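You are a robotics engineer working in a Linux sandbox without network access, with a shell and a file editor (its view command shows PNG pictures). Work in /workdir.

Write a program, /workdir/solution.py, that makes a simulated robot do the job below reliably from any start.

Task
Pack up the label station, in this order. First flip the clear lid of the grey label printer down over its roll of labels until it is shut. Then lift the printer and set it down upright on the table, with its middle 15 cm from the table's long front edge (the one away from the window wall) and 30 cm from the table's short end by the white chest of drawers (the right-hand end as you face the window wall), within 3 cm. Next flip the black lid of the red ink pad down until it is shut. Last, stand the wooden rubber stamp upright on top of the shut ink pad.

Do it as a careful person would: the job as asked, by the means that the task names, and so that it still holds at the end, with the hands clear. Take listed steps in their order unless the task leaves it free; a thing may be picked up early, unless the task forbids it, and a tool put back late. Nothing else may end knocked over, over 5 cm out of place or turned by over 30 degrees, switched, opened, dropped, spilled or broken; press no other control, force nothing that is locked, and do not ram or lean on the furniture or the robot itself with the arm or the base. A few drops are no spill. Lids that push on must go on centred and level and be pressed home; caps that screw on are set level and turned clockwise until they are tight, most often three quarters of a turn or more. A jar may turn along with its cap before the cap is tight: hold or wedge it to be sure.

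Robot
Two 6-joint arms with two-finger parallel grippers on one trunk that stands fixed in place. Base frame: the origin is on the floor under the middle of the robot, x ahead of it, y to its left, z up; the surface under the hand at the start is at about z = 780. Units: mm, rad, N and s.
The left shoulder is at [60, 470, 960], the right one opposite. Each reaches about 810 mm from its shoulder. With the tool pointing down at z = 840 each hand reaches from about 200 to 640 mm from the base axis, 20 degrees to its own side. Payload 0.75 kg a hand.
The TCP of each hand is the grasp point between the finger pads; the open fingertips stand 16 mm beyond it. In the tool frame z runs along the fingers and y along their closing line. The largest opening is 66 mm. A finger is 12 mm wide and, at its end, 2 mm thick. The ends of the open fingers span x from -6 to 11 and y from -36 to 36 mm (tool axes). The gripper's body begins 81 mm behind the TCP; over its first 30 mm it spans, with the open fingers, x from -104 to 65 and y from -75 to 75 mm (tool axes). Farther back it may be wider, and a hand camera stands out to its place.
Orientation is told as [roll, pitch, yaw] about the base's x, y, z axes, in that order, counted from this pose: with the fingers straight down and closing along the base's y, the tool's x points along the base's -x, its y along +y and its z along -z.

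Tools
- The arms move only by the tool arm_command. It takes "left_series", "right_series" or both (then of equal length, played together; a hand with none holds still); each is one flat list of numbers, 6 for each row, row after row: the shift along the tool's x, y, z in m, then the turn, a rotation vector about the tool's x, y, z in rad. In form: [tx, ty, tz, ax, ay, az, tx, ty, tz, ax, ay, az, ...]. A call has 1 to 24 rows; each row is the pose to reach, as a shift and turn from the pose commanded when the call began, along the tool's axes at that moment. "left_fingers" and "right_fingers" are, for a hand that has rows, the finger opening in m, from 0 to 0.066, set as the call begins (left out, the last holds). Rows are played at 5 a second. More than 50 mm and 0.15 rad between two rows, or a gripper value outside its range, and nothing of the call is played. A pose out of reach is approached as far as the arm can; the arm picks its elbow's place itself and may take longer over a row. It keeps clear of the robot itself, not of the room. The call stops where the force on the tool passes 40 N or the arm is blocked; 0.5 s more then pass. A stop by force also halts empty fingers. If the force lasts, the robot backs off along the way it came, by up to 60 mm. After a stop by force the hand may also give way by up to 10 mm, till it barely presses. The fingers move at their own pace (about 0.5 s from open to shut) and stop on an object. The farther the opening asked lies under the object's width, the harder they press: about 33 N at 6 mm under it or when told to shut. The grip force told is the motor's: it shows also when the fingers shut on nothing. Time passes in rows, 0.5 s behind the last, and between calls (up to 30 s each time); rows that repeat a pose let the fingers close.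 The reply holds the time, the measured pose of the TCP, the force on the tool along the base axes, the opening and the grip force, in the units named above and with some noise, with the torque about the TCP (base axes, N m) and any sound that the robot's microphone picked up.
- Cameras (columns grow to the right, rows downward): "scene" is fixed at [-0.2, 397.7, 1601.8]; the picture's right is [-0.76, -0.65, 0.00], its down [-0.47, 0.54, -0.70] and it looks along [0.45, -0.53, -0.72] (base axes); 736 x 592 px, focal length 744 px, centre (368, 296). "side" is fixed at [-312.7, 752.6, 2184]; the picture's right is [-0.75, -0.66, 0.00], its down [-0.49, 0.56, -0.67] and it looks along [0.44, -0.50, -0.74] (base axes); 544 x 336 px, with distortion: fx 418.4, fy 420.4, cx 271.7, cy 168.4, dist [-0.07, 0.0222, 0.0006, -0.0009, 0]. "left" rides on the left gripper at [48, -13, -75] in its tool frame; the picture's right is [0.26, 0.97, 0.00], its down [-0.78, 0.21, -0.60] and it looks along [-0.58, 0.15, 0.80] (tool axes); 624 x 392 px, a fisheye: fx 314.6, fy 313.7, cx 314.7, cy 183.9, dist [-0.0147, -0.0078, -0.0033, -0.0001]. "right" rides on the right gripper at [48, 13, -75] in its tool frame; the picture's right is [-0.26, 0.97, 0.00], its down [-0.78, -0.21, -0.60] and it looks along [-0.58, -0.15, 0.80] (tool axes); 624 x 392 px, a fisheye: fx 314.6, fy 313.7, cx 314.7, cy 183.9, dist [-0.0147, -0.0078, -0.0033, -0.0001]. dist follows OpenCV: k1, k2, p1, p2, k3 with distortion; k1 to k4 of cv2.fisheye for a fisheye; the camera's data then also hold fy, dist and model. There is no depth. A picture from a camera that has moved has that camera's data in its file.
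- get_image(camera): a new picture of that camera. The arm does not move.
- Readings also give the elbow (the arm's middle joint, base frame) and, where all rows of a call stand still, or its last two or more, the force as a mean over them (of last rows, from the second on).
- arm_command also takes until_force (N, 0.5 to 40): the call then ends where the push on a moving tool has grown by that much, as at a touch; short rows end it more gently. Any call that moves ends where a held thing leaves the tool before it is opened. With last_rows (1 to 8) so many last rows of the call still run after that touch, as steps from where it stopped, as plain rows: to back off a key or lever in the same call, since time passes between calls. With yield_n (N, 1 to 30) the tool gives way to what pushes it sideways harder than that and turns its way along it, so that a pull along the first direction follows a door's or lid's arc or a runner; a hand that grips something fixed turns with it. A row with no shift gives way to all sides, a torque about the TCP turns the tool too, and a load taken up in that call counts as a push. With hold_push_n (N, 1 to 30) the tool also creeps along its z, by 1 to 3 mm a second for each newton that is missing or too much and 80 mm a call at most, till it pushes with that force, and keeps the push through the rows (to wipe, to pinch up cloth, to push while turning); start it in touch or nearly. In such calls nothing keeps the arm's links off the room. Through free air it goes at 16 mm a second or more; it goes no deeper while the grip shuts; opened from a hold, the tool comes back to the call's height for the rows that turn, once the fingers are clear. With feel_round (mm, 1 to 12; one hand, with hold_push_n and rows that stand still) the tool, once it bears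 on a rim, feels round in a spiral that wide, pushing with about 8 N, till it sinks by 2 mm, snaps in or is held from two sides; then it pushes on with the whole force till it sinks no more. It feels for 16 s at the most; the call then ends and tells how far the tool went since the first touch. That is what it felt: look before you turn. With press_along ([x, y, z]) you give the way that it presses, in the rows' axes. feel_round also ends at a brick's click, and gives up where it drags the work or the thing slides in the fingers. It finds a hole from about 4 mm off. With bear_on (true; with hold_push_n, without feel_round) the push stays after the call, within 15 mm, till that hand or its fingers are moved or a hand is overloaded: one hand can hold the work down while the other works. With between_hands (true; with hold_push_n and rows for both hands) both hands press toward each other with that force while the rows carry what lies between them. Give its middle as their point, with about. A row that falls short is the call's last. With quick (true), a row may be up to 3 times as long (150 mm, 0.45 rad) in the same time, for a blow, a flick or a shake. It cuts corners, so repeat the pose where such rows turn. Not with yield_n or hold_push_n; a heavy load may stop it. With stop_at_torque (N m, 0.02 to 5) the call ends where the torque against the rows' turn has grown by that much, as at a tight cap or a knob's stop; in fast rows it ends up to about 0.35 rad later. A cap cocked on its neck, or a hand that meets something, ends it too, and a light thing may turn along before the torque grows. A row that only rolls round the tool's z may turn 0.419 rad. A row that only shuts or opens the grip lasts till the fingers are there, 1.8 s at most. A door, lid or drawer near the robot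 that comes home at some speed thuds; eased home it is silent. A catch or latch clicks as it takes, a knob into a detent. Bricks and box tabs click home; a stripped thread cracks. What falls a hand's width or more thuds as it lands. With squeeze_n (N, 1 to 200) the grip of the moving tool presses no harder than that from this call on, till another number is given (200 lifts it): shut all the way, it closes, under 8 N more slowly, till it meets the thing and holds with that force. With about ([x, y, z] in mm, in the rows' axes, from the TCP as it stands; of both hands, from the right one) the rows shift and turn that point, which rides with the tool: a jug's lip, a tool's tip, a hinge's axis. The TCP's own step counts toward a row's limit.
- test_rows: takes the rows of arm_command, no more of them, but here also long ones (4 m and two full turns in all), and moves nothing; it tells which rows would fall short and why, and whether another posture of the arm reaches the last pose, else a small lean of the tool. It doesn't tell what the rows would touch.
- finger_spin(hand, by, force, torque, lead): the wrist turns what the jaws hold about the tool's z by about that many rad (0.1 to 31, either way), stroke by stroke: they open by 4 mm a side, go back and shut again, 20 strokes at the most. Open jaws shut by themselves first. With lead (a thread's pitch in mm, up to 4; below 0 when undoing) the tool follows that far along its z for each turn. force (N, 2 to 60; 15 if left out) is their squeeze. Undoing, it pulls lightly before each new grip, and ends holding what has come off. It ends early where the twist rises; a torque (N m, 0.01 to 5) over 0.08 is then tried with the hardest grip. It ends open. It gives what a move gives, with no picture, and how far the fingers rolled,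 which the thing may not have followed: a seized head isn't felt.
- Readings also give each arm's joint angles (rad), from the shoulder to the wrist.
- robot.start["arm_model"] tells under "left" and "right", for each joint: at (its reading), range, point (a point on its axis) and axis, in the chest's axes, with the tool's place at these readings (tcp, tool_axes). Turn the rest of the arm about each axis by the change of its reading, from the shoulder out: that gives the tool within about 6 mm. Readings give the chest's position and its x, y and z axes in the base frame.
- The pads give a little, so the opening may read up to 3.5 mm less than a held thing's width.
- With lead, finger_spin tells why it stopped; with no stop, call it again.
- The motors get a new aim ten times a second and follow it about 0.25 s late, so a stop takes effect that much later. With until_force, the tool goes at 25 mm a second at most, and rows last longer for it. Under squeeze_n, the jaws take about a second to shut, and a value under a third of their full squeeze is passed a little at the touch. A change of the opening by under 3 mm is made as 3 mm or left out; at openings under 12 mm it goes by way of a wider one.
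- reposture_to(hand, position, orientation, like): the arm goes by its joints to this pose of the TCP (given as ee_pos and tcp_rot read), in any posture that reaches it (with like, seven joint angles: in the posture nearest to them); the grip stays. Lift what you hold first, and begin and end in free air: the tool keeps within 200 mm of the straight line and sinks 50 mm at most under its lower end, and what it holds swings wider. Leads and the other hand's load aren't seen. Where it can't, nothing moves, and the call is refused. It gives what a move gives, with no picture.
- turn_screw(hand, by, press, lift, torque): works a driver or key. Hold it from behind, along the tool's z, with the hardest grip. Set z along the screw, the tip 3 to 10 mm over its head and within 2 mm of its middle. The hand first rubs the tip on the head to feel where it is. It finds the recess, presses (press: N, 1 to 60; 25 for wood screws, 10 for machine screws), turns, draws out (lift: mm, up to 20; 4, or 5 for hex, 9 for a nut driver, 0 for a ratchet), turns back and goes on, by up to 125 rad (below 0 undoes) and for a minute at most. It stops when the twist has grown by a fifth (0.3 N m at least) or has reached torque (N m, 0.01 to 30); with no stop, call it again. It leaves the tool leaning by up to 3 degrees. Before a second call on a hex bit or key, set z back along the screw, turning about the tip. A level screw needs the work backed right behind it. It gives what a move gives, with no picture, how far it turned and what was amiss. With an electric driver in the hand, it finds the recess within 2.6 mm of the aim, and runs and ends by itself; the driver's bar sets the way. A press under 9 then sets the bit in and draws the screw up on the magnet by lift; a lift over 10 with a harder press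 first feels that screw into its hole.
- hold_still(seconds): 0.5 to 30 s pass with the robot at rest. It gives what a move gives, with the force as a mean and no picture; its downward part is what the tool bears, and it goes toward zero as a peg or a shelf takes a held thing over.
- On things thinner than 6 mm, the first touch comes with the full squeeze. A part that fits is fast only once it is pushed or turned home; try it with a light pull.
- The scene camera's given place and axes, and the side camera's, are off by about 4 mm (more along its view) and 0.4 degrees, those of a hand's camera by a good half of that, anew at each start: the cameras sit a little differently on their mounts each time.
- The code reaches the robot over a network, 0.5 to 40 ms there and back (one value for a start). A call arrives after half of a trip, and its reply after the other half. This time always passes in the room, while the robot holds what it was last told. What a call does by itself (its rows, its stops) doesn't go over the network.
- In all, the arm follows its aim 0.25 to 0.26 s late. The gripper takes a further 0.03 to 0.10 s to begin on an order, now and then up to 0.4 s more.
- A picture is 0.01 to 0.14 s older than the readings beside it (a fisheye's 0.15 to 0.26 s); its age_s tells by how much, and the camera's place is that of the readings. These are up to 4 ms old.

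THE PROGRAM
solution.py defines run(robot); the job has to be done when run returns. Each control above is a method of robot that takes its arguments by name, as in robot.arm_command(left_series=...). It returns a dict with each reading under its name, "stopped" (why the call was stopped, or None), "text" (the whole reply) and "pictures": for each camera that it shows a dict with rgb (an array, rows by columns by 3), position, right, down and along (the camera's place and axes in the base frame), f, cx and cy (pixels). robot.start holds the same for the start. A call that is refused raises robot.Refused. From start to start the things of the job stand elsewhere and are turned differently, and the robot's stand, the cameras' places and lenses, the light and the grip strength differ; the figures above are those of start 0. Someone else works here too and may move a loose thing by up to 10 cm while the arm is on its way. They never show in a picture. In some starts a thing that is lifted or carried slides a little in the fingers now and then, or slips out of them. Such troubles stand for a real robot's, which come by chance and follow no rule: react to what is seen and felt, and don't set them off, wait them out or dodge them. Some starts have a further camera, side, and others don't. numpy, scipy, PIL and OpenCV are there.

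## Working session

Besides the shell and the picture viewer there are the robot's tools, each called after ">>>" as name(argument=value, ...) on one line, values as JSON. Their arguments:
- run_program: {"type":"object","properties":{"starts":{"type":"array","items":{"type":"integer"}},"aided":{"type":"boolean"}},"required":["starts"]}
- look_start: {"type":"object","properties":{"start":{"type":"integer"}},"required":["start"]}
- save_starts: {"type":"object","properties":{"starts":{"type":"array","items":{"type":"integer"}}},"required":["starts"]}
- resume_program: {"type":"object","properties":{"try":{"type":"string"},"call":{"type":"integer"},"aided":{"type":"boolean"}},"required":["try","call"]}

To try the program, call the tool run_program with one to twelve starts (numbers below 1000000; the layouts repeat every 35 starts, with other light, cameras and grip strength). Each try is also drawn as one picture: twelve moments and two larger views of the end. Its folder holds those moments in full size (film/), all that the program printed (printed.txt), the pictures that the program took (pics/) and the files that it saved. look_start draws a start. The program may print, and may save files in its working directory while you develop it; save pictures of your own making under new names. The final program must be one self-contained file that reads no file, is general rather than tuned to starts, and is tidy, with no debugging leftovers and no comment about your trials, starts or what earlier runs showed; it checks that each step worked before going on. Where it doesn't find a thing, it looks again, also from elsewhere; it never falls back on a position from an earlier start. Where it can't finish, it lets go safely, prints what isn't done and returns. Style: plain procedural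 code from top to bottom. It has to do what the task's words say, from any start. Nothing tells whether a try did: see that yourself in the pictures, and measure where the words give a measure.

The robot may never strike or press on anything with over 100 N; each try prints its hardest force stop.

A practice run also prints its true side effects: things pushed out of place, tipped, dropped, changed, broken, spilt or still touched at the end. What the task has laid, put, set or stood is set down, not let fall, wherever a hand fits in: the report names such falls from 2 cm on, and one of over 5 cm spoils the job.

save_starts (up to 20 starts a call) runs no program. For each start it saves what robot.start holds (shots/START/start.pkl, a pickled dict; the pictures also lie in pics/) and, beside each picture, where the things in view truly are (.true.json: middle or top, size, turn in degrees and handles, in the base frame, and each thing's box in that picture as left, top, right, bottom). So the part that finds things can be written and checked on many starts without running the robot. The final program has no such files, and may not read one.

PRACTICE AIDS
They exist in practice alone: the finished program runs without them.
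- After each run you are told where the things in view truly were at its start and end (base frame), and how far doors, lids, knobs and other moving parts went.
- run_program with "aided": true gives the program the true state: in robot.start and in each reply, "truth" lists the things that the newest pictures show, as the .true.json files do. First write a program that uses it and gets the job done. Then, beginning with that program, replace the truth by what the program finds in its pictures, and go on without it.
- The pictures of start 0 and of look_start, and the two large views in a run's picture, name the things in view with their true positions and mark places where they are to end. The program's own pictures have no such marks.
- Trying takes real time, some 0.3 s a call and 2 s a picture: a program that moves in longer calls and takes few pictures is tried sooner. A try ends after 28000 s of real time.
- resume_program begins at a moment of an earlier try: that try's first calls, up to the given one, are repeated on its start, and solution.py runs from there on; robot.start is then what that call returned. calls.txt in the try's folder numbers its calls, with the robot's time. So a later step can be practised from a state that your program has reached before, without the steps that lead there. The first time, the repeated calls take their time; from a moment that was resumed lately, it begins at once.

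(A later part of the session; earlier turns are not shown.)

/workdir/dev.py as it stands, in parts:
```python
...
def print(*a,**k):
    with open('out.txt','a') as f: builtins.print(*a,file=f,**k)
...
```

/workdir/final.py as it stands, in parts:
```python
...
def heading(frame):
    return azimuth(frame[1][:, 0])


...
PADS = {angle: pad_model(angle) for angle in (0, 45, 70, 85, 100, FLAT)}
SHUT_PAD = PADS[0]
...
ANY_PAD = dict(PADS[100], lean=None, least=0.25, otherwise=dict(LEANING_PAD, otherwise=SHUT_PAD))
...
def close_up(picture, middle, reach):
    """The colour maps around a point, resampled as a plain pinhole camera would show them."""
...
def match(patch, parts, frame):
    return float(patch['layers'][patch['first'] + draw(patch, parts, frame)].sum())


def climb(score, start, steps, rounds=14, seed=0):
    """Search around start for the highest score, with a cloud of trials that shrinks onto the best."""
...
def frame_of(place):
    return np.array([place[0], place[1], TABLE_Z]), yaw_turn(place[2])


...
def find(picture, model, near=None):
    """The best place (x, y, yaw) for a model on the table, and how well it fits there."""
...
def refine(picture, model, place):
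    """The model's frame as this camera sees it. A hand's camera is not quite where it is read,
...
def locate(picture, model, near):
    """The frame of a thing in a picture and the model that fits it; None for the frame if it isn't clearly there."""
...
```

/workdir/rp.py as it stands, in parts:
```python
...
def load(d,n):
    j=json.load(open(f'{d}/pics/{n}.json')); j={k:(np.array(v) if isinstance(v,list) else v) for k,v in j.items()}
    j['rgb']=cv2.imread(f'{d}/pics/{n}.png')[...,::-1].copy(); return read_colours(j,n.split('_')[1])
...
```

>>> run_program(starts=[5152,5153,5154,5155,5156,5157,5158,5159,5160,5161,5162,5163])

```text
start 5152: the program ran to its end; ended at 173 s after 97 calls; force stops 0; side effects: none; picture: runs/109_start5152/film.png
truly, at the start (base frame, mm): printer lid middle [498.0, -135.0, 890.0], turned to 105.0 degrees (shut 0.0, open 105.0); label printer middle [350.0, -135.0, 820.0], turned -90.0 degrees; sorting table top [656.0, 207.0, 780.0], turned -90.0 degrees; ink pad lid middle [337.0, 33.0, 822.0], turned to 100.3 degrees (shut 0.0, open 178.0); rubber stamp middle [346.0, 360.0, 819.0], turned 102.0 degrees; ink pad middle [381.0, 13.0, 787.0], turned 65.0 degrees; printer lid latch middle [337.0, -180.0, 864.0], slid to -0.0 (shut 0.0, open 6.0); print key middle [302.0, -175.0, 858.0], slid to -0.0 (shut 0.0, open 3.0); printer power switch middle [301.0, -95.0, 859.0], turned to -12.0 degrees (shut -12.0, open 12.0); label roll middle [394.0, -135.0, 828.0], turned 0.0 degrees; parcel scale tare button middle [605.0, -151.0, 809.0], slid to -0.0 (shut 0.0, open 2.0); delivery card middle [580.0, -310.0, 780.0], turned -90.0 degrees; mailing bag middle [615.0, 191.0, 793.0], turned -164.0 degrees
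truly, at the end (base frame, mm): printer lid middle [430.0, -301.0, 868.0], turned to -0.0 degrees (shut 0.0, open 105.0); label printer middle [375.0, -301.0, 820.0], turned -90.0 degrees; sorting table top [656.0, 207.0, 780.0], turned -90.0 degrees; ink pad lid middle [380.0, 13.0, 794.0], turned to -0.0 degrees (shut 0.0, open 178.0); rubber stamp middle [346.0, 360.0, 819.0], turned 102.0 degrees; ink pad middle [381.0, 13.0, 787.0], turned 65.0 degrees; printer lid latch middle [362.0, -345.0, 864.0], slid to -0.0 (shut 0.0, open 6.0); print key middle [326.0, -340.0, 858.0], slid to -0.0 (shut 0.0, open 3.0); printer power switch middle [327.0, -260.0, 859.0], turned to -12.0 degrees (shut -12.0, open 12.0); label roll middle [436.0, -301.0, 828.0], turned 180.0 degrees; delivery card middle [580.0, -310.0, 780.0], turned -90.0 degrees; mailing bag middle [647.0, 425.0, 795.0], turned -70.0 degrees
truly, parts that move: printer lid turns from 0 (shut) to 105 (open) degrees: 105 at the start, -0 to 105 on the way, -0 at the end; ink pad lid turns from 0 (shut) to 178 (open) degrees: 100.3 at the start, -0 to 100.3 on the way, -0 at the end; printer lid latch slides from 0 (shut) to 6 (open) mm: -0 at the start, -0 to 1.4 on the way, -0 at the end; print key slides from 0 (shut) to 3 (open) mm: -0 at the start, -0 to -0 on the way, -0 at the end; printer power switch turns from -12 (shut) to 12 (open) degrees: -12 at the start, -12 to -12 on the way, -12 at the end; parcel scale tare button slides from 0 (shut) to 2 (open) mm: -0 at the start, -0 to -0 on the way, -0 at the end
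Stopped because the ink pad's lid does not shut. Not done: shut the ink pad's lid; stand the stamp on the ink pad.

start 5153: the program ran to its end; ended at 131 s after 80 calls; force stops 0; side effects: none; picture: runs/109_start5153/film.png
truly, at the start (base frame, mm): printer lid middle [578.0, -139.0, 890.0], turned to 105.0 degrees (shut 0.0, open 105.0); label printer middle [430.0, -139.0, 820.0], turned -90.0 degrees; sorting table top [706.0, 308.0, 780.0], turned -90.0 degrees; ink pad lid middle [476.0, 179.0, 822.0], turned to 100.3 degrees (shut 0.0, open 178.0); rubber stamp middle [318.0, 245.0, 819.0], turned -43.0 degrees; ink pad middle [438.0, 209.0, 787.0], turned -128.0 degrees; printer power switch middle [381.0, -99.0, 859.0], turned to -12.0 degrees (shut -12.0, open 12.0); print key middle [382.0, -179.0, 858.0], slid to -0.0 (shut 0.0, open 3.0); printer lid latch middle [417.0, -184.0, 864.0], slid to -0.0 (shut 0.0, open 6.0); label roll middle [474.0, -139.0, 828.0], turned 0.0 degrees
truly, at the end (base frame, mm): printer lid middle [484.0, -201.0, 868.0], turned to 0.2 degrees (shut 0.0, open 105.0); label printer middle [429.0, -201.0, 820.0], turned -89.0 degrees; sorting table top [706.0, 308.0, 780.0], turned -90.0 degrees; ink pad lid middle [439.0, 208.0, 794.0], turned to -0.0 degrees (shut 0.0, open 178.0); rubber stamp middle [437.0, 209.0, 835.0], turned -37.0 degrees; ink pad middle [438.0, 209.0, 787.0], turned -128.0 degrees; print key middle [382.0, -242.0, 858.0], slid to -0.0 (shut 0.0, open 3.0); printer lid latch middle [417.0, -246.0, 864.0], slid to -0.0 (shut 0.0, open 6.0); printer power switch middle [380.0, -162.0, 859.0], turned to -12.0 degrees (shut -12.0, open 12.0); label roll middle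 [485.0, -201.0, 828.0], turned -180.0 degrees
truly, parts that move: printer lid turns from 0 (shut) to 105 (open) degrees: 105 at the start, -0 to 105 on the way, 0.2 at the end; ink pad lid turns from 0 (shut) to 178 (open) degrees: 100.3 at the start, -0 to 100.3 on the way, -0 at the end; printer power switch turns from -12 (shut) to 12 (open) degrees: -12 at the start, -12 to -12 on the way, -12 at the end; print key slides from 0 (shut) to 3 (open) mm: -0 at the start, -0 to -0 on the way, -0 at the end; printer lid latch slides from 0 (shut) to 6 (open) mm: -0 at the start, -0 to 1.4 on the way, -0 at the end; parcel scale tare button slides from 0 (shut) to 2 (open) mm: -0 at the start, -0 to -0 on the way, -0 at the end; clear key slides from 0 (shut) to 3 (open) mm: -0 at the start, -0 to -0 on the way, -0 at the end
The label station is packed up.

start 5154: the program ran to its end; ended at 177 s after 105 calls; force stops 0; side effects: none; picture: runs/109_start5154/film.png
truly, at the start (base frame, mm): printer lid middle [622.0, -184.0, 890.0], turned to 105.0 degrees (shut 0.0, open 105.0); label printer middle [474.0, -184.0, 820.0], turned -90.0 degrees; sorting table top [706.0, 307.0, 780.0], turned -90.0 degrees; ink pad lid middle [476.0, 109.0, 822.0], turned to 100.3 degrees (shut 0.0, open 178.0); rubber stamp middle [466.0, 355.0, 819.0], turned -162.0 degrees; ink pad middle [483.0, 61.0, 787.0], turned 8.0 degrees; printer power switch middle [425.0, -144.0, 859.0], turned to -12.0 degrees (shut -12.0, open 12.0); print key middle [426.0, -224.0, 858.0], slid to -0.0 (shut 0.0, open 3.0); printer lid latch middle [461.0, -229.0, 864.0], slid to -0.0 (shut 0.0, open 6.0); label roll middle [518.0, -184.0, 828.0], turned 0.0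 degrees
truly, at the end (base frame, mm): printer lid middle [490.0, -210.0, 868.0], turned to -0.0 degrees (shut 0.0, open 105.0); label printer middle [435.0, -206.0, 820.0], turned -94.0 degrees; sorting table top [706.0, 307.0, 780.0], turned -90.0 degrees; ink pad lid middle [483.0, 62.0, 794.0], turned to -0.0 degrees (shut 0.0, open 178.0); rubber stamp middle [483.0, 61.0, 835.0], turned 170.0 degrees; ink pad middle [483.0, 61.0, 787.0], turned 8.0 degrees; printer lid latch middle [419.0, -250.0, 864.0], slid to -0.0 (shut 0.0, open 6.0); print key middle [384.0, -243.0, 858.0], slid to -0.0 (shut 0.0, open 3.0); printer power switch middle [389.0, -163.0, 859.0], turned to -12.0 degrees (shut -12.0, open 12.0); label roll middle [489.0, -212.0, 828.0], turned 176.0 degrees
truly, parts that move: printer lid turns from 0 (shut) to 105 (open) degrees: 105 at the start, -0 to 105 on the way, -0 at the end; ink pad lid turns from 0 (shut) to 178 (open) degrees: 100.3 at the start, -0 to 100.3 on the way, -0 at the end; printer power switch turns from -12 (shut) to 12 (open) degrees: -12 at the start, -12 to -12 on the way, -12 at the end; print key slides from 0 (shut) to 3 (open) mm: -0 at the start, -0 to -0 on the way, -0 at the end; printer lid latch slides from 0 (shut) to 6 (open) mm: -0 at the start, -0 to 1.7 on the way, -0 at the end; parcel scale tare button slides from 0 (shut) to 2 (open) mm: -0 at the start, -0 to -0 on the way, -0 at the end; scanner trigger slides from 0 (shut) to 4 (open) mm: -0 at the start, -0 to -0 on the way, -0 at the end; clear key slides from 0 (shut) to 3 (open) mm: -0 at the start, -0 to -0 on the way, -0 at the end
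The label station is packed up.

start 5155: the program ran to its end; ended at 158 s after 94 calls; force stops 0; side effects: none; picture: runs/109_start5155/film.png
truly, at the start (base frame, mm): printer lid middle [601.0, -96.0, 890.0], turned to 105.0 degrees (shut 0.0, open 105.0); label printer middle [453.0, -96.0, 820.0], turned -90.0 degrees; sorting table top [706.0, 308.0, 780.0], turned -90.0 degrees; ink pad lid middle [402.0, 122.0, 822.0], turned to 100.3 degrees (shut 0.0, open 178.0); rubber stamp middle [339.0, 363.0, 819.0], turned 53.0 degrees; ink pad middle [384.0, 167.0, 787.0], turned -158.0 degrees; print key middle [405.0, -136.0, 858.0], slid to -0.0 (shut 0.0, open 3.0); printer power switch middle [404.0, -56.0, 859.0], turned to -12.0 degrees (shut -12.0, open 12.0); printer lid latch middle [440.0, -141.0, 864.0], slid to -0.0 (shut 0.0, open 6.0); label roll middle [497.0, -96.0, 828.0], turned 0.0 degrees
truly, at the end (base frame, mm): printer lid middle [482.0, -204.0, 868.0], turned to 0.2 degrees (shut 0.0, open 105.0); label printer middle [427.0, -204.0, 820.0], turned -89.0 degrees; sorting table top [706.0, 308.0, 780.0], turned -90.0 degrees; ink pad lid middle [385.0, 166.0, 794.0], turned to -0.0 degrees (shut 0.0, open 178.0); rubber stamp middle [389.0, 168.0, 835.0], turned 31.0 degrees; ink pad middle [384.0, 167.0, 787.0], turned -158.0 degrees; print key middle [380.0, -245.0, 858.0], slid to -0.0 (shut 0.0, open 3.0); printer lid latch middle [415.0, -249.0, 864.0], slid to -0.0 (shut 0.0, open 6.0); printer power switch middle [378.0, -165.0, 859.0], turned to -12.0 degrees (shut -12.0, open 12.0); label roll middle [486.0, -201.0, 828.0], turned -179.0 degrees
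truly, parts that move: printer lid turns from 0 (shut) to 105 (open) degrees: 105 at the start, -0 to 105 on the way, 0.2 at the end; ink pad lid turns from 0 (shut) to 178 (open) degrees: 100.3 at the start, -0 to 100.3 on the way, -0 at the end; print key slides from 0 (shut) to 3 (open) mm: -0 at the start, -0 to -0 on the way, -0 at the end; printer power switch turns from -12 (shut) to 12 (open) degrees: -12 at the start, -12 to -12 on the way, -12 at the end; printer lid latch slides from 0 (shut) to 6 (open) mm: -0 at the start, -0 to 0.9 on the way, -0 at the end; parcel scale tare button slides from 0 (shut) to 2 (open) mm: -0 at the start, -0 to -0 on the way, -0 at the end; clear key slides from 0 (shut) to 3 (open) mm: -0 at the start, -0 to -0 on the way, -0 at the end; booking dial turns from -45 (shut) to 45 (open) degrees: 45 at the start, 45 to 45 on the way, 45 at the end
The label station is packed up.

start 5156: the program ran to its end; ended at 169 s after 101 calls; force stops 0; side effects: none; picture: runs/109_start5156/film.png
truly, at the start (base frame, mm): printer lid middle [464.0, -26.0, 890.0], turned to 105.0 degrees (shut 0.0, open 105.0); label printer middle [316.0, -26.0, 820.0], turned -90.0 degrees; sorting table top [656.0, 257.0, 780.0], turned -90.0 degrees; ink pad lid middle [320.0, 79.0, 822.0], turned to 100.3 degrees (shut 0.0, open 178.0); rubber stamp middle [287.0, 280.0, 819.0], turned 30.0 degrees; ink pad middle [295.0, 120.0, 787.0], turned -148.0 degrees; printer lid latch middle [303.0, -71.0, 864.0], slid to -0.0 (shut 0.0, open 6.0); print key middle [268.0, -66.0, 858.0], slid to -0.0 (shut 0.0, open 3.0); printer power switch middle [267.0, 14.0, 859.0], turned to -12.0 degrees (shut -12.0, open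 12.0); label roll middle [360.0, -26.0, 828.0], turned 0.0 degrees; mailing bag middle [615.0, 241.0, 793.0], turned -164.0 degrees; parcel scale tare button middle [605.0, -101.0, 809.0], slid to -0.0 (shut 0.0, open 2.0)
truly, at the end (base frame, mm): printer lid middle [432.0, -249.0, 868.0], turned to 0.0 degrees (shut 0.0, open 105.0); label printer middle [377.0, -248.0, 820.0], turned -91.0 degrees; sorting table top [656.0, 257.0, 780.0], turned -90.0 degrees; ink pad lid middle [295.0, 119.0, 794.0], turned to -0.0 degrees (shut 0.0, open 178.0); rubber stamp middle [294.0, 117.0, 835.0], turned 13.0 degrees; ink pad middle [295.0, 120.0, 787.0], turned -148.0 degrees; printer lid latch middle [364.0, -293.0, 864.0], slid to -0.0 (shut 0.0, open 6.0); print key middle [329.0, -287.0, 858.0], slid to -0.0 (shut 0.0, open 3.0); printer power switch middle [329.0, -207.0, 859.0], turned to -12.0 degrees (shut -12.0, open 12.0); label roll middle [420.0, -247.0, 828.0], turned -1.0 degrees; mailing bag middle [647.0, 475.0, 795.0], turned -70.0 degrees; delivery card middle [580.0, -260.0, 780.0], turned -90.0 degrees
truly, parts that move: printer lid turns from 0 (shut) to 105 (open) degrees: 105 at the start, -0 to 105 on the way, 0 at the end; ink pad lid turns from 0 (shut) to 178 (open) degrees: 100.3 at the start, -0 to 100.3 on the way, -0 at the end; printer lid latch slides from 0 (shut) to 6 (open) mm: -0 at the start, -0 to 1.5 on the way, -0 at the end; print key slides from 0 (shut) to 3 (open) mm: -0 at the start, -0 to -0 on the way, -0 at the end; printer power switch turns from -12 (shut) to 12 (open) degrees: -12 at the start, -12 to -12 on the way, -12 at the end; parcel scale tare button slides from 0 (shut) to 2 (open) mm: -0 at the start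, -0 to -0 on the way, -0 at the end
The label station is packed up.

start 5157: the program ran to its end; ended at 130 s after 75 calls; force stops 0; side effects: none; picture: runs/109_start5157/film.png
truly, at the start (base frame, mm): printer lid middle [553.0, -125.0, 890.0], turned to 105.0 degrees (shut 0.0, open 105.0); label printer middle [405.0, -125.0, 820.0], turned -90.0 degrees; sorting table top [706.0, 257.0, 780.0], turned -90.0 degrees; ink pad lid middle [345.0, 214.0, 822.0], turned to 100.3 degrees (shut 0.0, open 178.0); rubber stamp middle [515.0, 308.0, 819.0], turned -153.0 degrees; ink pad middle [389.0, 192.0, 787.0], turned 63.0 degrees; printer power switch middle [356.0, -85.0, 859.0], turned to -12.0 degrees (shut -12.0, open 12.0); print key middle [357.0, -165.0, 858.0], slid to -0.0 (shut 0.0, open 3.0); printer lid latch middle [392.0, -170.0, 864.0], slid to -0.0 (shut 0.0, open 6.0); label roll middle [449.0, -125.0, 828.0], turned 0.0 degrees; mailing bag middle [665.0, 241.0, 793.0], turned -164.0 degrees
truly, at the end (base frame, mm): printer lid middle [481.0, -248.0, 868.0], turned to 0.2 degrees (shut 0.0, open 105.0); label printer middle [426.0, -248.0, 820.0], turned -90.0 degrees; sorting table top [706.0, 257.0, 780.0], turned -90.0 degrees; ink pad lid middle [388.0, 193.0, 794.0], turned to -0.0 degrees (shut 0.0, open 178.0); rubber stamp middle [388.0, 193.0, 835.0], turned -174.0 degrees; ink pad middle [389.0, 192.0, 787.0], turned 63.0 degrees; print key middle [379.0, -288.0, 858.0], slid to -0.0 (shut 0.0, open 3.0); printer lid latch middle [414.0, -293.0, 864.0], slid to -0.0 (shut 0.0, open 6.0); printer power switch middle [378.0, -208.0, 859.0], turned to -12.0 degrees (shut -12.0, open 12.0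); label roll middle [470.0, -245.0, 828.0], turned 0.0 degrees; delivery card middle [630.0, -260.0, 780.0], turned -90.0 degrees
truly, parts that move: printer lid turns from 0 (shut) to 105 (open) degrees: 105 at the start, -0 to 105 on the way, 0.2 at the end; ink pad lid turns from 0 (shut) to 178 (open) degrees: 100.3 at the start, -0 to 100.3 on the way, -0 at the end; printer power switch turns from -12 (shut) to 12 (open) degrees: -12 at the start, -12 to -12 on the way, -12 at the end; print key slides from 0 (shut) to 3 (open) mm: -0 at the start, -0 to -0 on the way, -0 at the end; printer lid latch slides from 0 (shut) to 6 (open) mm: -0 at the start, -0 to 3.3 on the way, -0 at the end; parcel scale tare button slides from 0 (shut) to 2 (open) mm: -0 at the start, -0 to -0 on the way, -0 at the end
The label station is packed up.

start 5158: the program ran to its end; ended at 129 s after 74 calls; force stops 0; side effects: none; picture: runs/109_start5158/film.png
truly, at the start (base frame, mm): printer lid middle [465.0, -125.0, 890.0], turned to 105.0 degrees (shut 0.0, open 105.0); label printer middle [317.0, -125.0, 820.0], turned -90.0 degrees; sorting table top [656.0, 257.0, 780.0], turned -90.0 degrees; ink pad lid middle [431.0, 24.0, 822.0], turned to 100.3 degrees (shut 0.0, open 178.0); rubber stamp middle [283.0, 319.0, 819.0], turned -146.0 degrees; ink pad middle [407.0, 65.0, 787.0], turned -150.0 degrees; printer lid latch middle [304.0, -170.0, 864.0], slid to -0.0 (shut 0.0, open 6.0); print key middle [269.0, -165.0, 858.0], slid to -0.0 (shut 0.0, open 3.0); printer power switch middle [268.0, -85.0, 859.0], turned to -12.0 degrees (shut -12.0, open 12.0); label roll middle [361.0, -125.0, 828.0], turned 0.0 degrees; parcel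 scale tare button middle [605.0, -101.0, 809.0], slid to -0.0 (shut 0.0, open 2.0); delivery card middle [580.0, -260.0, 780.0], turned -90.0 degrees
truly, at the end (base frame, mm): printer lid middle [429.0, -250.0, 868.0], turned to 0.2 degrees (shut 0.0, open 105.0); label printer middle [374.0, -250.0, 820.0], turned -90.0 degrees; sorting table top [656.0, 257.0, 780.0], turned -90.0 degrees; ink pad lid middle [407.0, 64.0, 794.0], turned to -0.0 degrees (shut 0.0, open 178.0); rubber stamp middle [407.0, 65.0, 835.0], turned -162.0 degrees; ink pad middle [407.0, 65.0, 787.0], turned -150.0 degrees; printer lid latch middle [361.0, -295.0, 864.0], slid to -0.0 (shut 0.0, open 6.0); print key middle [326.0, -289.0, 858.0], slid to -0.0 (shut 0.0, open 3.0); printer power switch middle [326.0, -209.0, 859.0], turned to -12.0 degrees (shut -12.0, open 12.0); label roll middle [429.0, -250.0, 828.0], turned 180.0 degrees; delivery card middle [580.0, -260.0, 780.0], turned -90.0 degrees; mailing bag middle [647.0, 475.0, 795.0], turned -70.0 degrees
truly, parts that move: printer lid turns from 0 (shut) to 105 (open) degrees: 105 at the start, -0 to 105 on the way, 0.2 at the end; ink pad lid turns from 0 (shut) to 178 (open) degrees: 100.3 at the start, -0 to 100.3 on the way, -0 at the end; printer lid latch slides from 0 (shut) to 6 (open) mm: -0 at the start, -0 to 1.7 on the way, -0 at the end; print key slides from 0 (shut) to 3 (open) mm: -0 at the start, -0 to -0 on the way, -0 at the end; printer power switch turns from -12 (shut) to 12 (open) degrees: -12 at the start, -12 to -12 on the way, -12 at the end; parcel scale tare button slides from 0 (shut) to 2 (open) mm: -0 at the start, -0 to -0 on the way, -0 at the end
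The label station is packed up.

start 5159: the program ran to its end; ended at 170 s after 101 calls; force stops 0; side effects: none; picture: runs/109_start5159/film.png
truly, at the start (base frame, mm): printer lid middle [573.0, -140.0, 890.0], turned to 105.0 degrees (shut 0.0, open 105.0); label printer middle [425.0, -140.0, 820.0], turned -90.0 degrees; sorting table top [656.0, 208.0, 780.0], turned -90.0 degrees; ink pad lid middle [470.0, 72.0, 822.0], turned to 100.3 degrees (shut 0.0, open 178.0); rubber stamp middle [356.0, 304.0, 819.0], turned 111.0 degrees; ink pad middle [429.0, 97.0, 787.0], turned -120.0 degrees; printer power switch middle [376.0, -100.0, 859.0], turned to -12.0 degrees (shut -12.0, open 12.0); print key middle [377.0, -180.0, 858.0], slid to -0.0 (shut 0.0, open 3.0); printer lid latch middle [412.0, -185.0, 864.0], slid to -0.0 (shut 0.0, open 6.0); label roll middle [469.0, -140.0, 828.0], turned 0.0 degrees; mailing bag middle [615.0, 191.0, 793.0], turned -164.0 degrees
truly, at the end (base frame, mm): printer lid middle [438.0, -311.0, 868.0], turned to -0.0 degrees (shut 0.0, open 105.0); label printer middle [383.0, -311.0, 820.0], turned -89.0 degrees; sorting table top [656.0, 208.0, 780.0], turned -90.0 degrees; ink pad lid middle [429.0, 96.0, 794.0], turned to -0.0 degrees (shut 0.0, open 178.0); rubber stamp middle [429.0, 96.0, 835.0], turned 94.0 degrees; ink pad middle [429.0, 96.0, 787.0], turned -121.0 degrees; printer lid latch middle [371.0, -357.0, 864.0], slid to -0.0 (shut 0.0, open 6.0); print key middle [336.0, -352.0, 858.0], slid to -0.0 (shut 0.0, open 3.0); printer power switch middle [334.0, -272.0, 859.0], turned to -12.0 degrees (shut -12.0, open 12.0); label roll middle [444.0, -307.0, 828.0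], turned -179.0 degrees; delivery card middle [580.0, -310.0, 780.0], turned -90.0 degrees; mailing bag middle [647.0, 425.0, 795.0], turned -70.0 degrees
truly, parts that move: printer lid turns from 0 (shut) to 105 (open) degrees: 105 at the start, -0 to 105 on the way, -0 at the end; ink pad lid turns from 0 (shut) to 178 (open) degrees: 100.3 at the start, -0 to 100.3 on the way, -0 at the end; printer power switch turns from -12 (shut) to 12 (open) degrees: -12 at the start, -12 to -12 on the way, -12 at the end; print key slides from 0 (shut) to 3 (open) mm: -0 at the start, -0 to -0 on the way, -0 at the end; printer lid latch slides from 0 (shut) to 6 (open) mm: -0 at the start, -0 to 3.8 on the way, -0 at the end; parcel scale tare button slides from 0 (shut) to 2 (open) mm: -0 at the start, -0 to -0 on the way, -0 at the end; clear key slides from 0 (shut) to 3 (open) mm: -0 at the start, -0 to -0 on the way, -0 at the end; booking dial turns from -45 (shut) to 45 (open) degrees: 45 at the start, 45 to 45 on the way, 45 at the end
The label station is packed up.

start 5160: the program ran to its end; ended at 224 s after 136 calls; force stops 0; side effects: none; picture: runs/109_start5160/film.png
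truly, at the start (base frame, mm): printer lid middle [517.0, -114.0, 890.0], turned to 105.0 degrees (shut 0.0, open 105.0); label printer middle [369.0, -114.0, 820.0], turned -90.0 degrees; sorting table top [706.0, 257.0, 780.0], turned -90.0 degrees; ink pad lid middle [320.0, 197.0, 822.0], turned to 100.3 degrees (shut 0.0, open 178.0); rubber stamp middle [349.0, 375.0, 819.0], turned 169.0 degrees; ink pad middle [338.0, 152.0, 787.0], turned 22.0 degrees; printer power switch middle [320.0, -74.0, 859.0], turned to -12.0 degrees (shut -12.0, open 12.0); label roll middle [413.0, -114.0, 828.0], turned 0.0 degrees; print key middle [321.0, -154.0, 858.0], slid to -0.0 (shut 0.0, open 3.0); printer lid latch middle [356.0, -159.0, 864.0], slid to -0.0 (shut 0.0, open 6.0); mailing bag middle [665.0, 241.0, 793.0], turned -164.0 degrees
truly, at the end (base frame, mm): printer lid middle [476.0, -240.0, 868.0], turned to 0.3 degrees (shut 0.0, open 105.0); label printer middle [421.0, -241.0, 820.0], turned -90.0 degrees; sorting table top [706.0, 257.0, 780.0], turned -90.0 degrees; ink pad lid middle [337.0, 159.0, 794.0], turned to -0.0 degrees (shut 0.0, open 178.0); rubber stamp middle [339.0, 162.0, 835.0], turned 139.0 degrees; ink pad middle [337.0, 158.0, 787.0], turned 18.0 degrees; print key middle [374.0, -281.0, 858.0], slid to -0.0 (shut 0.0, open 3.0); printer lid latch middle [409.0, -286.0, 864.0], slid to -0.0 (shut 0.0, open 6.0); printer power switch middle [373.0, -201.0, 859.0], turned to -12.0 degrees (shut -12.0, open 12.0); label roll middle [477.0, -240.0, 828.0], turned -180.0 degrees; mailing bag middle [697.0, 475.0, 795.0], turned -70.0 degrees
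truly, parts that move: printer lid turns from 0 (shut) to 105 (open) degrees: 105 at the start, -0 to 105 on the way, 0.3 at the end; ink pad lid turns from 0 (shut) to 178 (open) degrees: 100.3 at the start, -0 to 178 on the way, -0 at the end; printer power switch turns from -12 (shut) to 12 (open) degrees: -12 at the start, -12 to -12 on the way, -12 at the end; print key slides from 0 (shut) to 3 (open) mm: -0 at the start, -0 to -0 on the way, -0 at the end; printer lid latch slides from 0 (shut) to 6 (open) mm: -0 at the start, -0 to 2.6 on the way, -0 at the end; parcel scale tare button slides from 0 (shut) to 2 (open) mm: -0 at the start, -0 to -0 on the way, -0 at the end
The label station is packed up.

start 5161: the program ran to its end; ended at 173 s after 97 calls; force stops 0; side effects: none; picture: runs/109_start5161/film.png
truly, at the start (base frame, mm): printer lid middle [563.0, -15.0, 890.0], turned to 105.0 degrees (shut 0.0, open 105.0); label printer middle [415.0, -15.0, 820.0], turned -90.0 degrees; sorting table top [756.0, 307.0, 780.0], turned -90.0 degrees; ink pad lid middle [498.0, 134.0, 822.0], turned to 100.3 degrees (shut 0.0, open 178.0); rubber stamp middle [396.0, 294.0, 819.0], turned 51.0 degrees; ink pad middle [457.0, 159.0, 787.0], turned -121.0 degrees; print key middle [367.0, -55.0, 858.0], slid to -0.0 (shut 0.0, open 3.0); printer lid latch middle [402.0, -60.0, 864.0], slid to -0.0 (shut 0.0, open 6.0); printer power switch middle [366.0, 25.0, 859.0], turned to -12.0 degrees (shut -12.0, open 12.0); label roll middle [459.0, -15.0, 828.0], turned 0.0 degrees; mailing bag middle [715.0, 291.0, 793.0], turned -164.0 degrees
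truly, at the end (base frame, mm): printer lid middle [531.0, -197.0, 868.0], turned to 0.1 degrees (shut 0.0, open 105.0); label printer middle [477.0, -196.0, 820.0], turned -90.0 degrees; sorting table top [756.0, 307.0, 780.0], turned -90.0 degrees; ink pad lid middle [458.0, 158.0, 794.0], turned to -0.0 degrees (shut 0.0, open 178.0); rubber stamp middle [461.0, 160.0, 835.0], turned 41.0 degrees; ink pad middle [457.0, 159.0, 787.0], turned -121.0 degrees; print key middle [428.0, -236.0, 858.0], slid to -0.0 (shut 0.0, open 3.0); printer lid latch middle [464.0, -241.0, 864.0], slid to -0.0 (shut 0.0, open 6.0); printer power switch middle [428.0, -156.0, 859.0], turned to -12.0 degrees (shut -12.0, open 12.0); label roll middle [521.0, -194.0, 828.0], turned 0.0 degrees
truly, parts that move: printer lid turns from 0 (shut) to 105 (open) degrees: 105 at the start, -0 to 105 on the way, 0.1 at the end; ink pad lid turns from 0 (shut) to 178 (open) degrees: 100.3 at the start, -0 to 100.3 on the way, -0 at the end; print key slides from 0 (shut) to 3 (open) mm: -0 at the start, -0 to -0 on the way, -0 at the end; printer lid latch slides from 0 (shut) to 6 (open) mm: -0 at the start, -0 to 1.5 on the way, -0 at the end; printer power switch turns from -12 (shut) to 12 (open) degrees: -12 at the start, -12 to -12 on the way, -12 at the end; parcel scale tare button slides from 0 (shut) to 2 (open) mm: -0 at the start, -0 to -0 on the way, -0 at the end
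The label station is packed up.

start 5162: the program ran to its end; ended at 159 s after 93 calls; force stops 0; side effects: none; picture: runs/109_start5162/film.png
truly, at the start (base frame, mm): printer lid middle [580.0, -120.0, 890.0], turned to 105.0 degrees (shut 0.0, open 105.0); label printer middle [432.0, -120.0, 820.0], turned -90.0 degrees; sorting table top [706.0, 258.0, 780.0], turned -90.0 degrees; ink pad lid middle [422.0, 128.0, 822.0], turned to 100.3 degrees (shut 0.0, open 178.0); rubber stamp middle [400.0, 367.0, 819.0], turned 68.0 degrees; ink pad middle [392.0, 90.0, 787.0], turned -38.0 degrees; print key middle [384.0, -160.0, 858.0], slid to -0.0 (shut 0.0, open 3.0); printer lid latch middle [419.0, -165.0, 864.0], slid to -0.0 (shut 0.0, open 6.0); printer power switch middle [383.0, -80.0, 859.0], turned to -12.0 degrees (shut -12.0, open 12.0); label roll middle [476.0, -120.0, 828.0], turned 0.0 degrees; parcel scale tare button middle [655.0, -101.0, 809.0], slid to -0.0 (shut 0.0, open 2.0); delivery card middle [630.0, -260.0, 780.0], turned -90.0 degrees
truly, at the end (base frame, mm): printer lid middle [477.0, -243.0, 868.0], turned to 0.3 degrees (shut 0.0, open 105.0); label printer middle [422.0, -243.0, 820.0], turned -90.0 degrees; sorting table top [706.0, 258.0, 780.0], turned -90.0 degrees; ink pad lid middle [393.0, 91.0, 794.0], turned to -0.0 degrees (shut 0.0, open 178.0); rubber stamp middle [396.0, 90.0, 835.0], turned 36.0 degrees; ink pad middle [392.0, 90.0, 787.0], turned -38.0 degrees; print key middle [374.0, -282.0, 858.0], slid to -0.0 (shut 0.0, open 3.0); printer lid latch middle [409.0, -287.0, 864.0], slid to -0.0 (shut 0.0, open 6.0); printer power switch middle [374.0, -202.0, 859.0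], turned to -12.0 degrees (shut -12.0, open 12.0); label roll middle [481.0, -240.0, 828.0], turned 179.0 degrees
truly, parts that move: printer lid turns from 0 (shut) to 105 (open) degrees: 105 at the start, -0 to 105 on the way, 0.3 at the end; ink pad lid turns from 0 (shut) to 178 (open) degrees: 100.3 at the start, -0 to 100.3 on the way, -0 at the end; print key slides from 0 (shut) to 3 (open) mm: -0 at the start, -0 to -0 on the way, -0 at the end; printer lid latch slides from 0 (shut) to 6 (open) mm: -0 at the start, -0 to 1 on the way, -0 at the end; printer power switch turns from -12 (shut) to 12 (open) degrees: -12 at the start, -12 to -12 on the way, -12 at the end; parcel scale tare button slides from 0 (shut) to 2 (open) mm: -0 at the start, -0 to -0 on the way, -0 at the end; clear key slides from 0 (shut) to 3 (open) mm: -0 at the start, -0 to -0 on the way, -0 at the end; booking dial turns from -45 (shut) to 45 (open) degrees: 45 at the start, 45 to 45 on the way, 45 at the end
The label station is packed up.

start 5163: the program ran to its end; ended at 133 s after 77 calls; force stops 0; side effects: none; picture: runs/109_start5163/film.png
truly, at the start (base frame, mm): printer lid middle [606.0, -188.0, 890.0], turned to 105.0 degrees (shut 0.0, open 105.0); label printer middle [458.0, -188.0, 820.0], turned -90.0 degrees; sorting table top [756.0, 257.0, 780.0], turned -90.0 degrees; ink pad lid middle [427.0, 84.0, 822.0], turned to 100.3 degrees (shut 0.0, open 178.0); rubber stamp middle [543.0, 353.0, 819.0], turned -40.0 degrees; ink pad middle [379.0, 83.0, 787.0], turned -89.0 degrees; printer power switch middle [409.0, -148.0, 859.0], turned to -12.0 degrees (shut -12.0, open 12.0); print key middle [410.0, -228.0, 858.0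], slid to -0.0 (shut 0.0, open 3.0); printer lid latch middle [445.0, -233.0, 864.0], slid to -0.0 (shut 0.0, open 6.0); label roll middle [502.0, -188.0, 828.0], turned 0.0 degrees; parcel X943 middle [-105.0, -891.0, 963.0], turned 178.0 degrees
truly, at the end (base frame, mm): printer lid middle [529.0, -248.0, 868.0], turned to 0.3 degrees (shut 0.0, open 105.0); label printer middle [474.0, -249.0, 820.0], turned -89.0 degrees; sorting table top [756.0, 257.0, 780.0], turned -90.0 degrees; ink pad lid middle [380.0, 83.0, 794.0], turned to -0.0 degrees (shut 0.0, open 178.0); rubber stamp middle [373.0, 76.0, 835.0], turned -79.0 degrees; ink pad middle [379.0, 83.0, 787.0], turned -89.0 degrees; print key middle [426.0, -290.0, 858.0], slid to -0.0 (shut 0.0, open 3.0); printer lid latch middle [462.0, -294.0, 864.0], slid to -0.0 (shut 0.0, open 6.0); printer power switch middle [425.0, -210.0, 859.0], turned to -12.0 degrees (shut -12.0, open 12.0); label roll middle [518.0, -248.0, 828.0], turned 1.0 degrees
truly, parts that move: printer lid turns from 0 (shut) to 105 (open) degrees: 105 at the start, -0 to 105 on the way, 0.3 at the end; ink pad lid turns from 0 (shut) to 178 (open) degrees: 100.3 at the start, -0 to 100.3 on the way, -0 at the end; printer power switch turns from -12 (shut) to 12 (open) degrees: -12 at the start, -12 to -12 on the way, -12 at the end; print key slides from 0 (shut) to 3 (open) mm: -0 at the start, -0 to -0 on the way, -0 at the end; printer lid latch slides from 0 (shut) to 6 (open) mm: -0 at the start, -0 to 3.9 on the way, -0 at the end; parcel scale tare button slides from 0 (shut) to 2 (open) mm: -0 at the start, -0 to -0 on the way, -0 at the end
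The label station is packed up.
```

```bash
cd /workdir && ls runs/109_start5152/pics | tr '\n' ' '; cat mont.py; cat rp.py; ls runs/109_start5152/pics/*.json | tail -1 | xargs cat
```

```text
000_left.json 000_left.png 000_right.json 000_right.png 000_scene.json 000_scene.png 000_side.json 000_side.png 002_scene.json 002_scene.png 004_right.json 004_right.png 007_right.json 007_right.png 018_right.json 018_right.png 020_right.json 020_right.png 023_right.json 023_right.png 046_right.json 046_right.png 048_right.json 048_right.png 051_scene.json 051_scene.png 053_left.json 053_left.png 056_left.json 056_left.png 058_left.json 058_left.png 068_left.json 068_left.png 078_left.json 078_left.png 088_left.json 088_left.png 098_left.json 098_left.png 108_left.json 108_left.png 117_left.json 117_left.png import pickle,sys
import numpy as np, cv2
def mont(ims,cols,scale=1.0,labels=None):
    h=max(i.shape[0] for i in ims); w=max(i.shape[1] for i in ims)
    rows=(len(ims)+cols-1)//cols
    M=np.zeros((rows*h,cols*w,3),np.uint8)
    for k,i in enumerate(ims):
        r,c=divmod(k,cols)
        i=i.copy()
        if labels: cv2.putText(i,str(labels[k]),(5,22),0,0.7,(255,255,0),2)
        M[r*h:r*h+i.shape[0],c*w:c*w+i.shape[1]]=i
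    if scale!=1: M=cv2.resize(M,None,fx=scale,fy=scale,interpolation=cv2.INTER_AREA)
    return M
def save(n,M): cv2.imwrite(n,M[...,::-1])
if __name__=='__main__':
    cam=sys.argv[1]; ss=[int(a) for a in sys.argv[3:]]
    ims=[pickle.load(open(f'shots/{s}/start.pkl','rb'))['pictures'][cam]['rgb'] for s in ss]
    save(sys.argv[2],mont(ims,3,1.0,ss))
exec(open('vt.py').read())
import sys
def load(d,n):
    j=json.load(open(f'{d}/pics/{n}.json')); j={k:(np.array(v) if isinstance(v,list) else v) for k,v in j.items()}
    j['rgb']=cv2.imread(f'{d}/pics/{n}.png')[...,::-1].copy(); return read_colours(j,n.split('_')[1])
if __name__=='__main__':
  d=sys.argv[1]; ims=[]
  for n in sys.argv[2:]:
    p=load(d,n); place,fit=find(p,ANY_PAD,None); o='%s find %s %.2f'%(n,None if place is None else fmt(place),fit)
    if fit>0.15:
        form=ANY_PAD
        if 'left' in n: form,place=fit_lid(p,place,None)
        fr,q=refine(p,dict(form,lean=None),place); o+=' lid %d q %.2f at %s %.0f'%(form['lid'],q,fmt(fr[0]),heading(fr))
    place,fit=find(p,SHUT_PAD,None); o+=' | shut %s %.2f'%(None if place is None else fmt(place),fit)
    print(o); ims.append(p['rgb'])
  save('v/a.png',mont([i[:260,60:560] for i,n in zip(ims,sys.argv[2:]) if 'left' in n],3,0.7,[n for n in sys.argv[2:] if 'left' in n]))
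{"position": [314.3, 95.9, 1008.7], "right": [0.6497, 0.7602, -0.0102], "down": [0.5631, -0.472, 0.6783], "along": [0.5107, -0.4465, -0.7347], "f": 314.6, "cx": 314.7, "cy": 183.9, "fy": 313.7, "dist": [-0.0147, -0.0078, -0.0033, -0.0001], "model": "fisheye", "age_s": 0.225}
```

```bash
cd /workdir && python3 rp.py runs/109_start5152 056_left 058_left 068_left 078_left 098_left 117_left
```

```text
056_left find  386   18   61 0.66 lid 100 q 0.67 at  386   18  780 61 | shut  616 -146  -91 0.47
058_left find  386   18   62 0.51 lid 100 q 0.54 at  386   18  780 62 | shut  615 -145  -93 0.47
068_left find None -1.00 | shut  384   20   61 0.89
078_left find None -1.00 | shut  384   20   61 0.89
098_left find None -1.00 | shut  385   21   60 0.90
117_left find None -1.00 | shut  384   20   61 0.90
```

View /workdir/v/a.png

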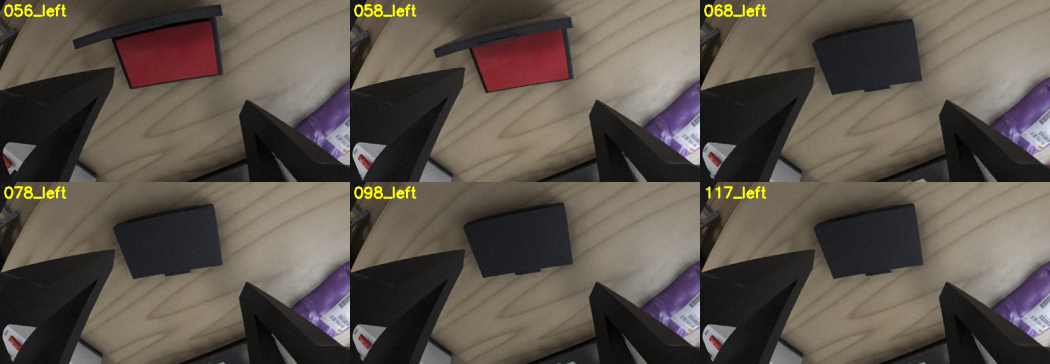

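```bash
cd /workdir && cat > u1.py <<'E'
exec(open('rp.py').read().split("if __name__")[0])
d='runs/109_start5152'
for n in ('068_left','078_left','088_left','098_left','108_left','117_left'):
    p=load(d,n); near=frame_of([386,18,61])
    fr,form=locate(p,ANY_PAD,near); print(n,fmt(fr[0]),heading(fr).round(),form['lid'],form['lean'])
    place,fit=find(p,SHUT_PAD,near)
    patch = close_up(p, frame_of(place)[0], 150)
    for pad in PADS.values():
        for flip in ((0,180) if pad['lid'] else (0,)):
            pl,s=climb(lambda q: match(patch, pad['parts'], frame_of(q)), place + [0, 0, flip], (8, 8, 5), 9)
            if pad['lid']<80:
                f,q=refine(p,pad,pl); print('   ',pad['lid'],flip,fmt(pl),round(s),'refined',round(match(patch,pad['parts'],f)),'q %.2f'%q,'lean %.1f'%np.degrees(np.arccos(f[1][2,2])))
E
python3 u1.py; ls *.pkl; python3 -c "
import pickle
L=pickle.load(open('padlooks.pkl','rb')); print(len(L), type(L[0]), L[0].keys() if isinstance(L[0],dict) else [type(x) for x in L[0]])"; grep -l padlooks *.py
```

```text
068_left  384   21  780 61.0 0 None
    0 0  385   21   61 2119 refined 2113 q 0.90 lean 0.0
    45 0  382   17   58 1608 refined 2111 q 0.92 lean 3.5
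    45 180  357   25  270 291 refined 1941 q 0.61 lean 35.5
    70 0  390   13   60 1793 refined 2069 q 0.81 lean 8.3
    70 180  319   32  284 -874 refined 623 q 0.09 lean 26.7
078_left  384   20  780 61.0 0 None
    0 0  384   20   62 2122 refined 2127 q 0.90 lean 0.0
    45 0  382   17   57 1585 refined 2119 q 0.93 lean 1.1
    45 180  357   22  273 220 refined 2037 q 0.84 lean 37.2
    70 0  389   13   60 1822 refined 2053 q 0.80 lean 7.0
    70 180  305   42  298 -725 refined 723 q 0.16 lean 24.4
088_left  384   20  780 61.0 0 None
    0 0  384   20   62 2108 refined 2116 q 0.91 lean 0.0
    45 0  382   16   57 1567 refined 2108 q 0.92 lean 3.9
    45 180  356   23  272 240 refined 2102 q 0.88 lean 35.9
    70 0  388   12   59 1799 refined 2047 q 0.80 lean 7.0
    70 180  313   56  287 -573 refined 967 q 0.31 lean 30.5
098_left  384   21  780 61.0 0 None
    0 0  385   21   61 2107 refined 2119 q 0.91 lean 0.0
    45 0  382   17   56 1575 refined 2105 q 0.93 lean 1.2
    45 180  357   27  265 180 refined 1696 q 0.67 lean 32.4
    70 0  389   13   60 1805 refined 2042 q 0.79 lean 6.8
    70 180  318   43  310 -474 refined 955 q 0.24 lean 29.2
108_left  384   20  780 61.0 0 None
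    0 0  384   21   62 2117 refined 2120 q 0.90 lean 0.0
    45 0  381   17   56 1580 refined 2117 q 0.93 lean 0.3
    45 180  356   28  267 165 refined 1703 q 0.46 lean 33.0
    70 0  389   13   60 1835 refined 2052 q 0.80 lean 7.0
    70 180  307   37  298 -788 refined 822 q 0.19 lean 24.5
117_left  384   20  780 61.0 0 None
    0 0  385   21   63 2100 refined 2118 q 0.91 lean 0.0
    45 0  382   16   58 1568 refined 2098 q 0.92 lean 3.6
    45 180  356   24  271 232 refined 1975 q 0.81 lean 36.0
    70 0  389   13   60 1793 refined 2037 q 0.80 lean 7.0
    70 180  318   26  316 -480 refined 967 q 0.22 lean 30.7
firstpad.pkl
noroom.pkl
padcases.pkl
padlooks.pkl
reg.pkl
v0.pkl
v1.pkl
v2.pkl
v3.pkl
378 <class 'dict'> dict_keys(['tag', 'hand', 'pic', 'truth', 'width', 'zero', 'q', 'run'])
q3.py
q4.py
```

```bash
cd /workdir && cat q3.py; echo ----; cat q4.py; python3 -c "
import pickle,collections
L=pickle.load(open('padlooks.pkl','rb')); l=L[0]; print(l['tag'], l['pic'].keys(), type(l['truth'])); print(str(l['truth'])[:600])"; cat runs/*/out.txt | grep -o -E "lid [0-9]+/-?[0-9]+" | sort | uniq -c | sort -k3 -t/ -n | awk '{print $1,$3}' | tr '\n' ';'
```

```text
import pickle,glob,numpy as np
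out=[]
for f in sorted(glob.glob('runs/*/log.pkl')):
    try: L=pickle.load(open(f,'rb'))
    except Exception: continue
    for l in L:
        if not isinstance(l,dict) or l.get('hand')!='left': continue
        T=l.get('truth') or {}
        if l['tag'].startswith(('ink pad','none')) and 'ink pad lid' in T and 'ink pad' in T and 'now' in T['ink pad lid']:
            out.append((f.split('/')[1],l['tag'],round(T['ink pad lid']['now']),l))
import collections
print(collections.Counter((o[2]//10*10) for o in out))
print([(o[0],o[1][:4],o[2]) for o in out if 10<o[2]<97 or 105<o[2]<170])
pickle.dump([dict(o[3],run=o[0]) for o in out],open('padlooks.pkl','wb'))
----
exec(open('/workdir/rp.py').read().split("if __name__")[0])
import sys
from multiprocessing import Pool
L=pickle.load(open('padlooks.pkl','rb'))
ang=lambda l:l['truth']['ink pad lid']['now']
S=[l for l in L if 10<ang(l)<97 or 105<ang(l)<170]
S+= [l for l in L if ang(l)>170][::12]+[l for l in L if ang(l)<10][::8]
C=[(l['run'][:3]+l['run'][9:],l['pic'],l['truth']['ink pad']['centre'],l['truth']['ink pad']['yaw'],ang(l)) for l in S]
def raw(d,n):
    j=json.load(open(f'{d}/pics/{n}.json')); j={k:(np.array(v) if isinstance(v,list) else v) for k,v in j.items()}
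    j['rgb']=cv2.imread(f'{d}/pics/{n}.png')[...,::-1].copy(); return j
C+=[('5090'+n[:3],raw('runs/098_start5090',n),[343,143,787],18,89) for n in '118_left 120_left 123_left 126_left 132_left 135_left'.split()]
C+=[('5092'+n[:3],raw('runs/098_start5092',n),[400,108,787],-40,70) for n in '148_left 167_left 181_left 183_left 185_left'.split()]
C+=[('F%d'%l['start'],l['pic'],tr0(l['start']%35)['ink pad']['centre'],tr0(l['start']%35)['ink pad']['yaw'],100) for l in pickle.load(open('firstpad.pkl','rb'))[::3]]
pickle.dump(C,open('padcases.pkl','wb')); print(len(C))
ink pad red dict_keys(['position', 'right', 'down', 'along', 'f', 'cx', 'cy', 'fy', 'dist', 'model', 'age_s', 'rgb', 'camera']) <class 'dict'>
{'printer lid': {'name': 'printer lid', 'centre': [421.0, -200.0, 868.0], 'handles': [[361.0, -199.0, 876.0]], 'moves': 'turns', 'axis': [0.0, 1.0, 0.0], 'pivot': [476.0, -200.0, 843.0], 'now': -0.0, 'shut_open': [0.0, 105.0]}, 'label printer': {'name': 'label printer', 'centre': [366.0, -199.0, 820.0], 'size': [130.0, 218.0, 79.0], 'yaw': -90.0, 'tilt': 0, 'foot_top_z': [780.0, 859.0]}, 'sorting table': {'name': 'sorting table', 'top': [656.0, 308.0, 780.0], 'size': [1585.0, 832.0], 'yaw': -90.0}, 'ink pad lid': {'name': 'ink pad lid', 'centre': [363.0, 214.0, 822.0], 'handles': [[365.0, 215.
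1 150/178;1 178/153;1 178/164;1 45/67;1 70/56;1 70/66;1 85/100;1 85/178;1 85/67;1 85/77;1 85/81;1 85/85;2 100/101;2 100/102;2 100/107;2 100/109;2 100/96;2 178/100;2 85/78;2 85/80;2 85/87;2 85/91;3 100/67;3 85/84;4 45/53;4 70/67;4 70/81;8 100/81;60 100/178;109 0/0;117 100/100;205 178/178;
```

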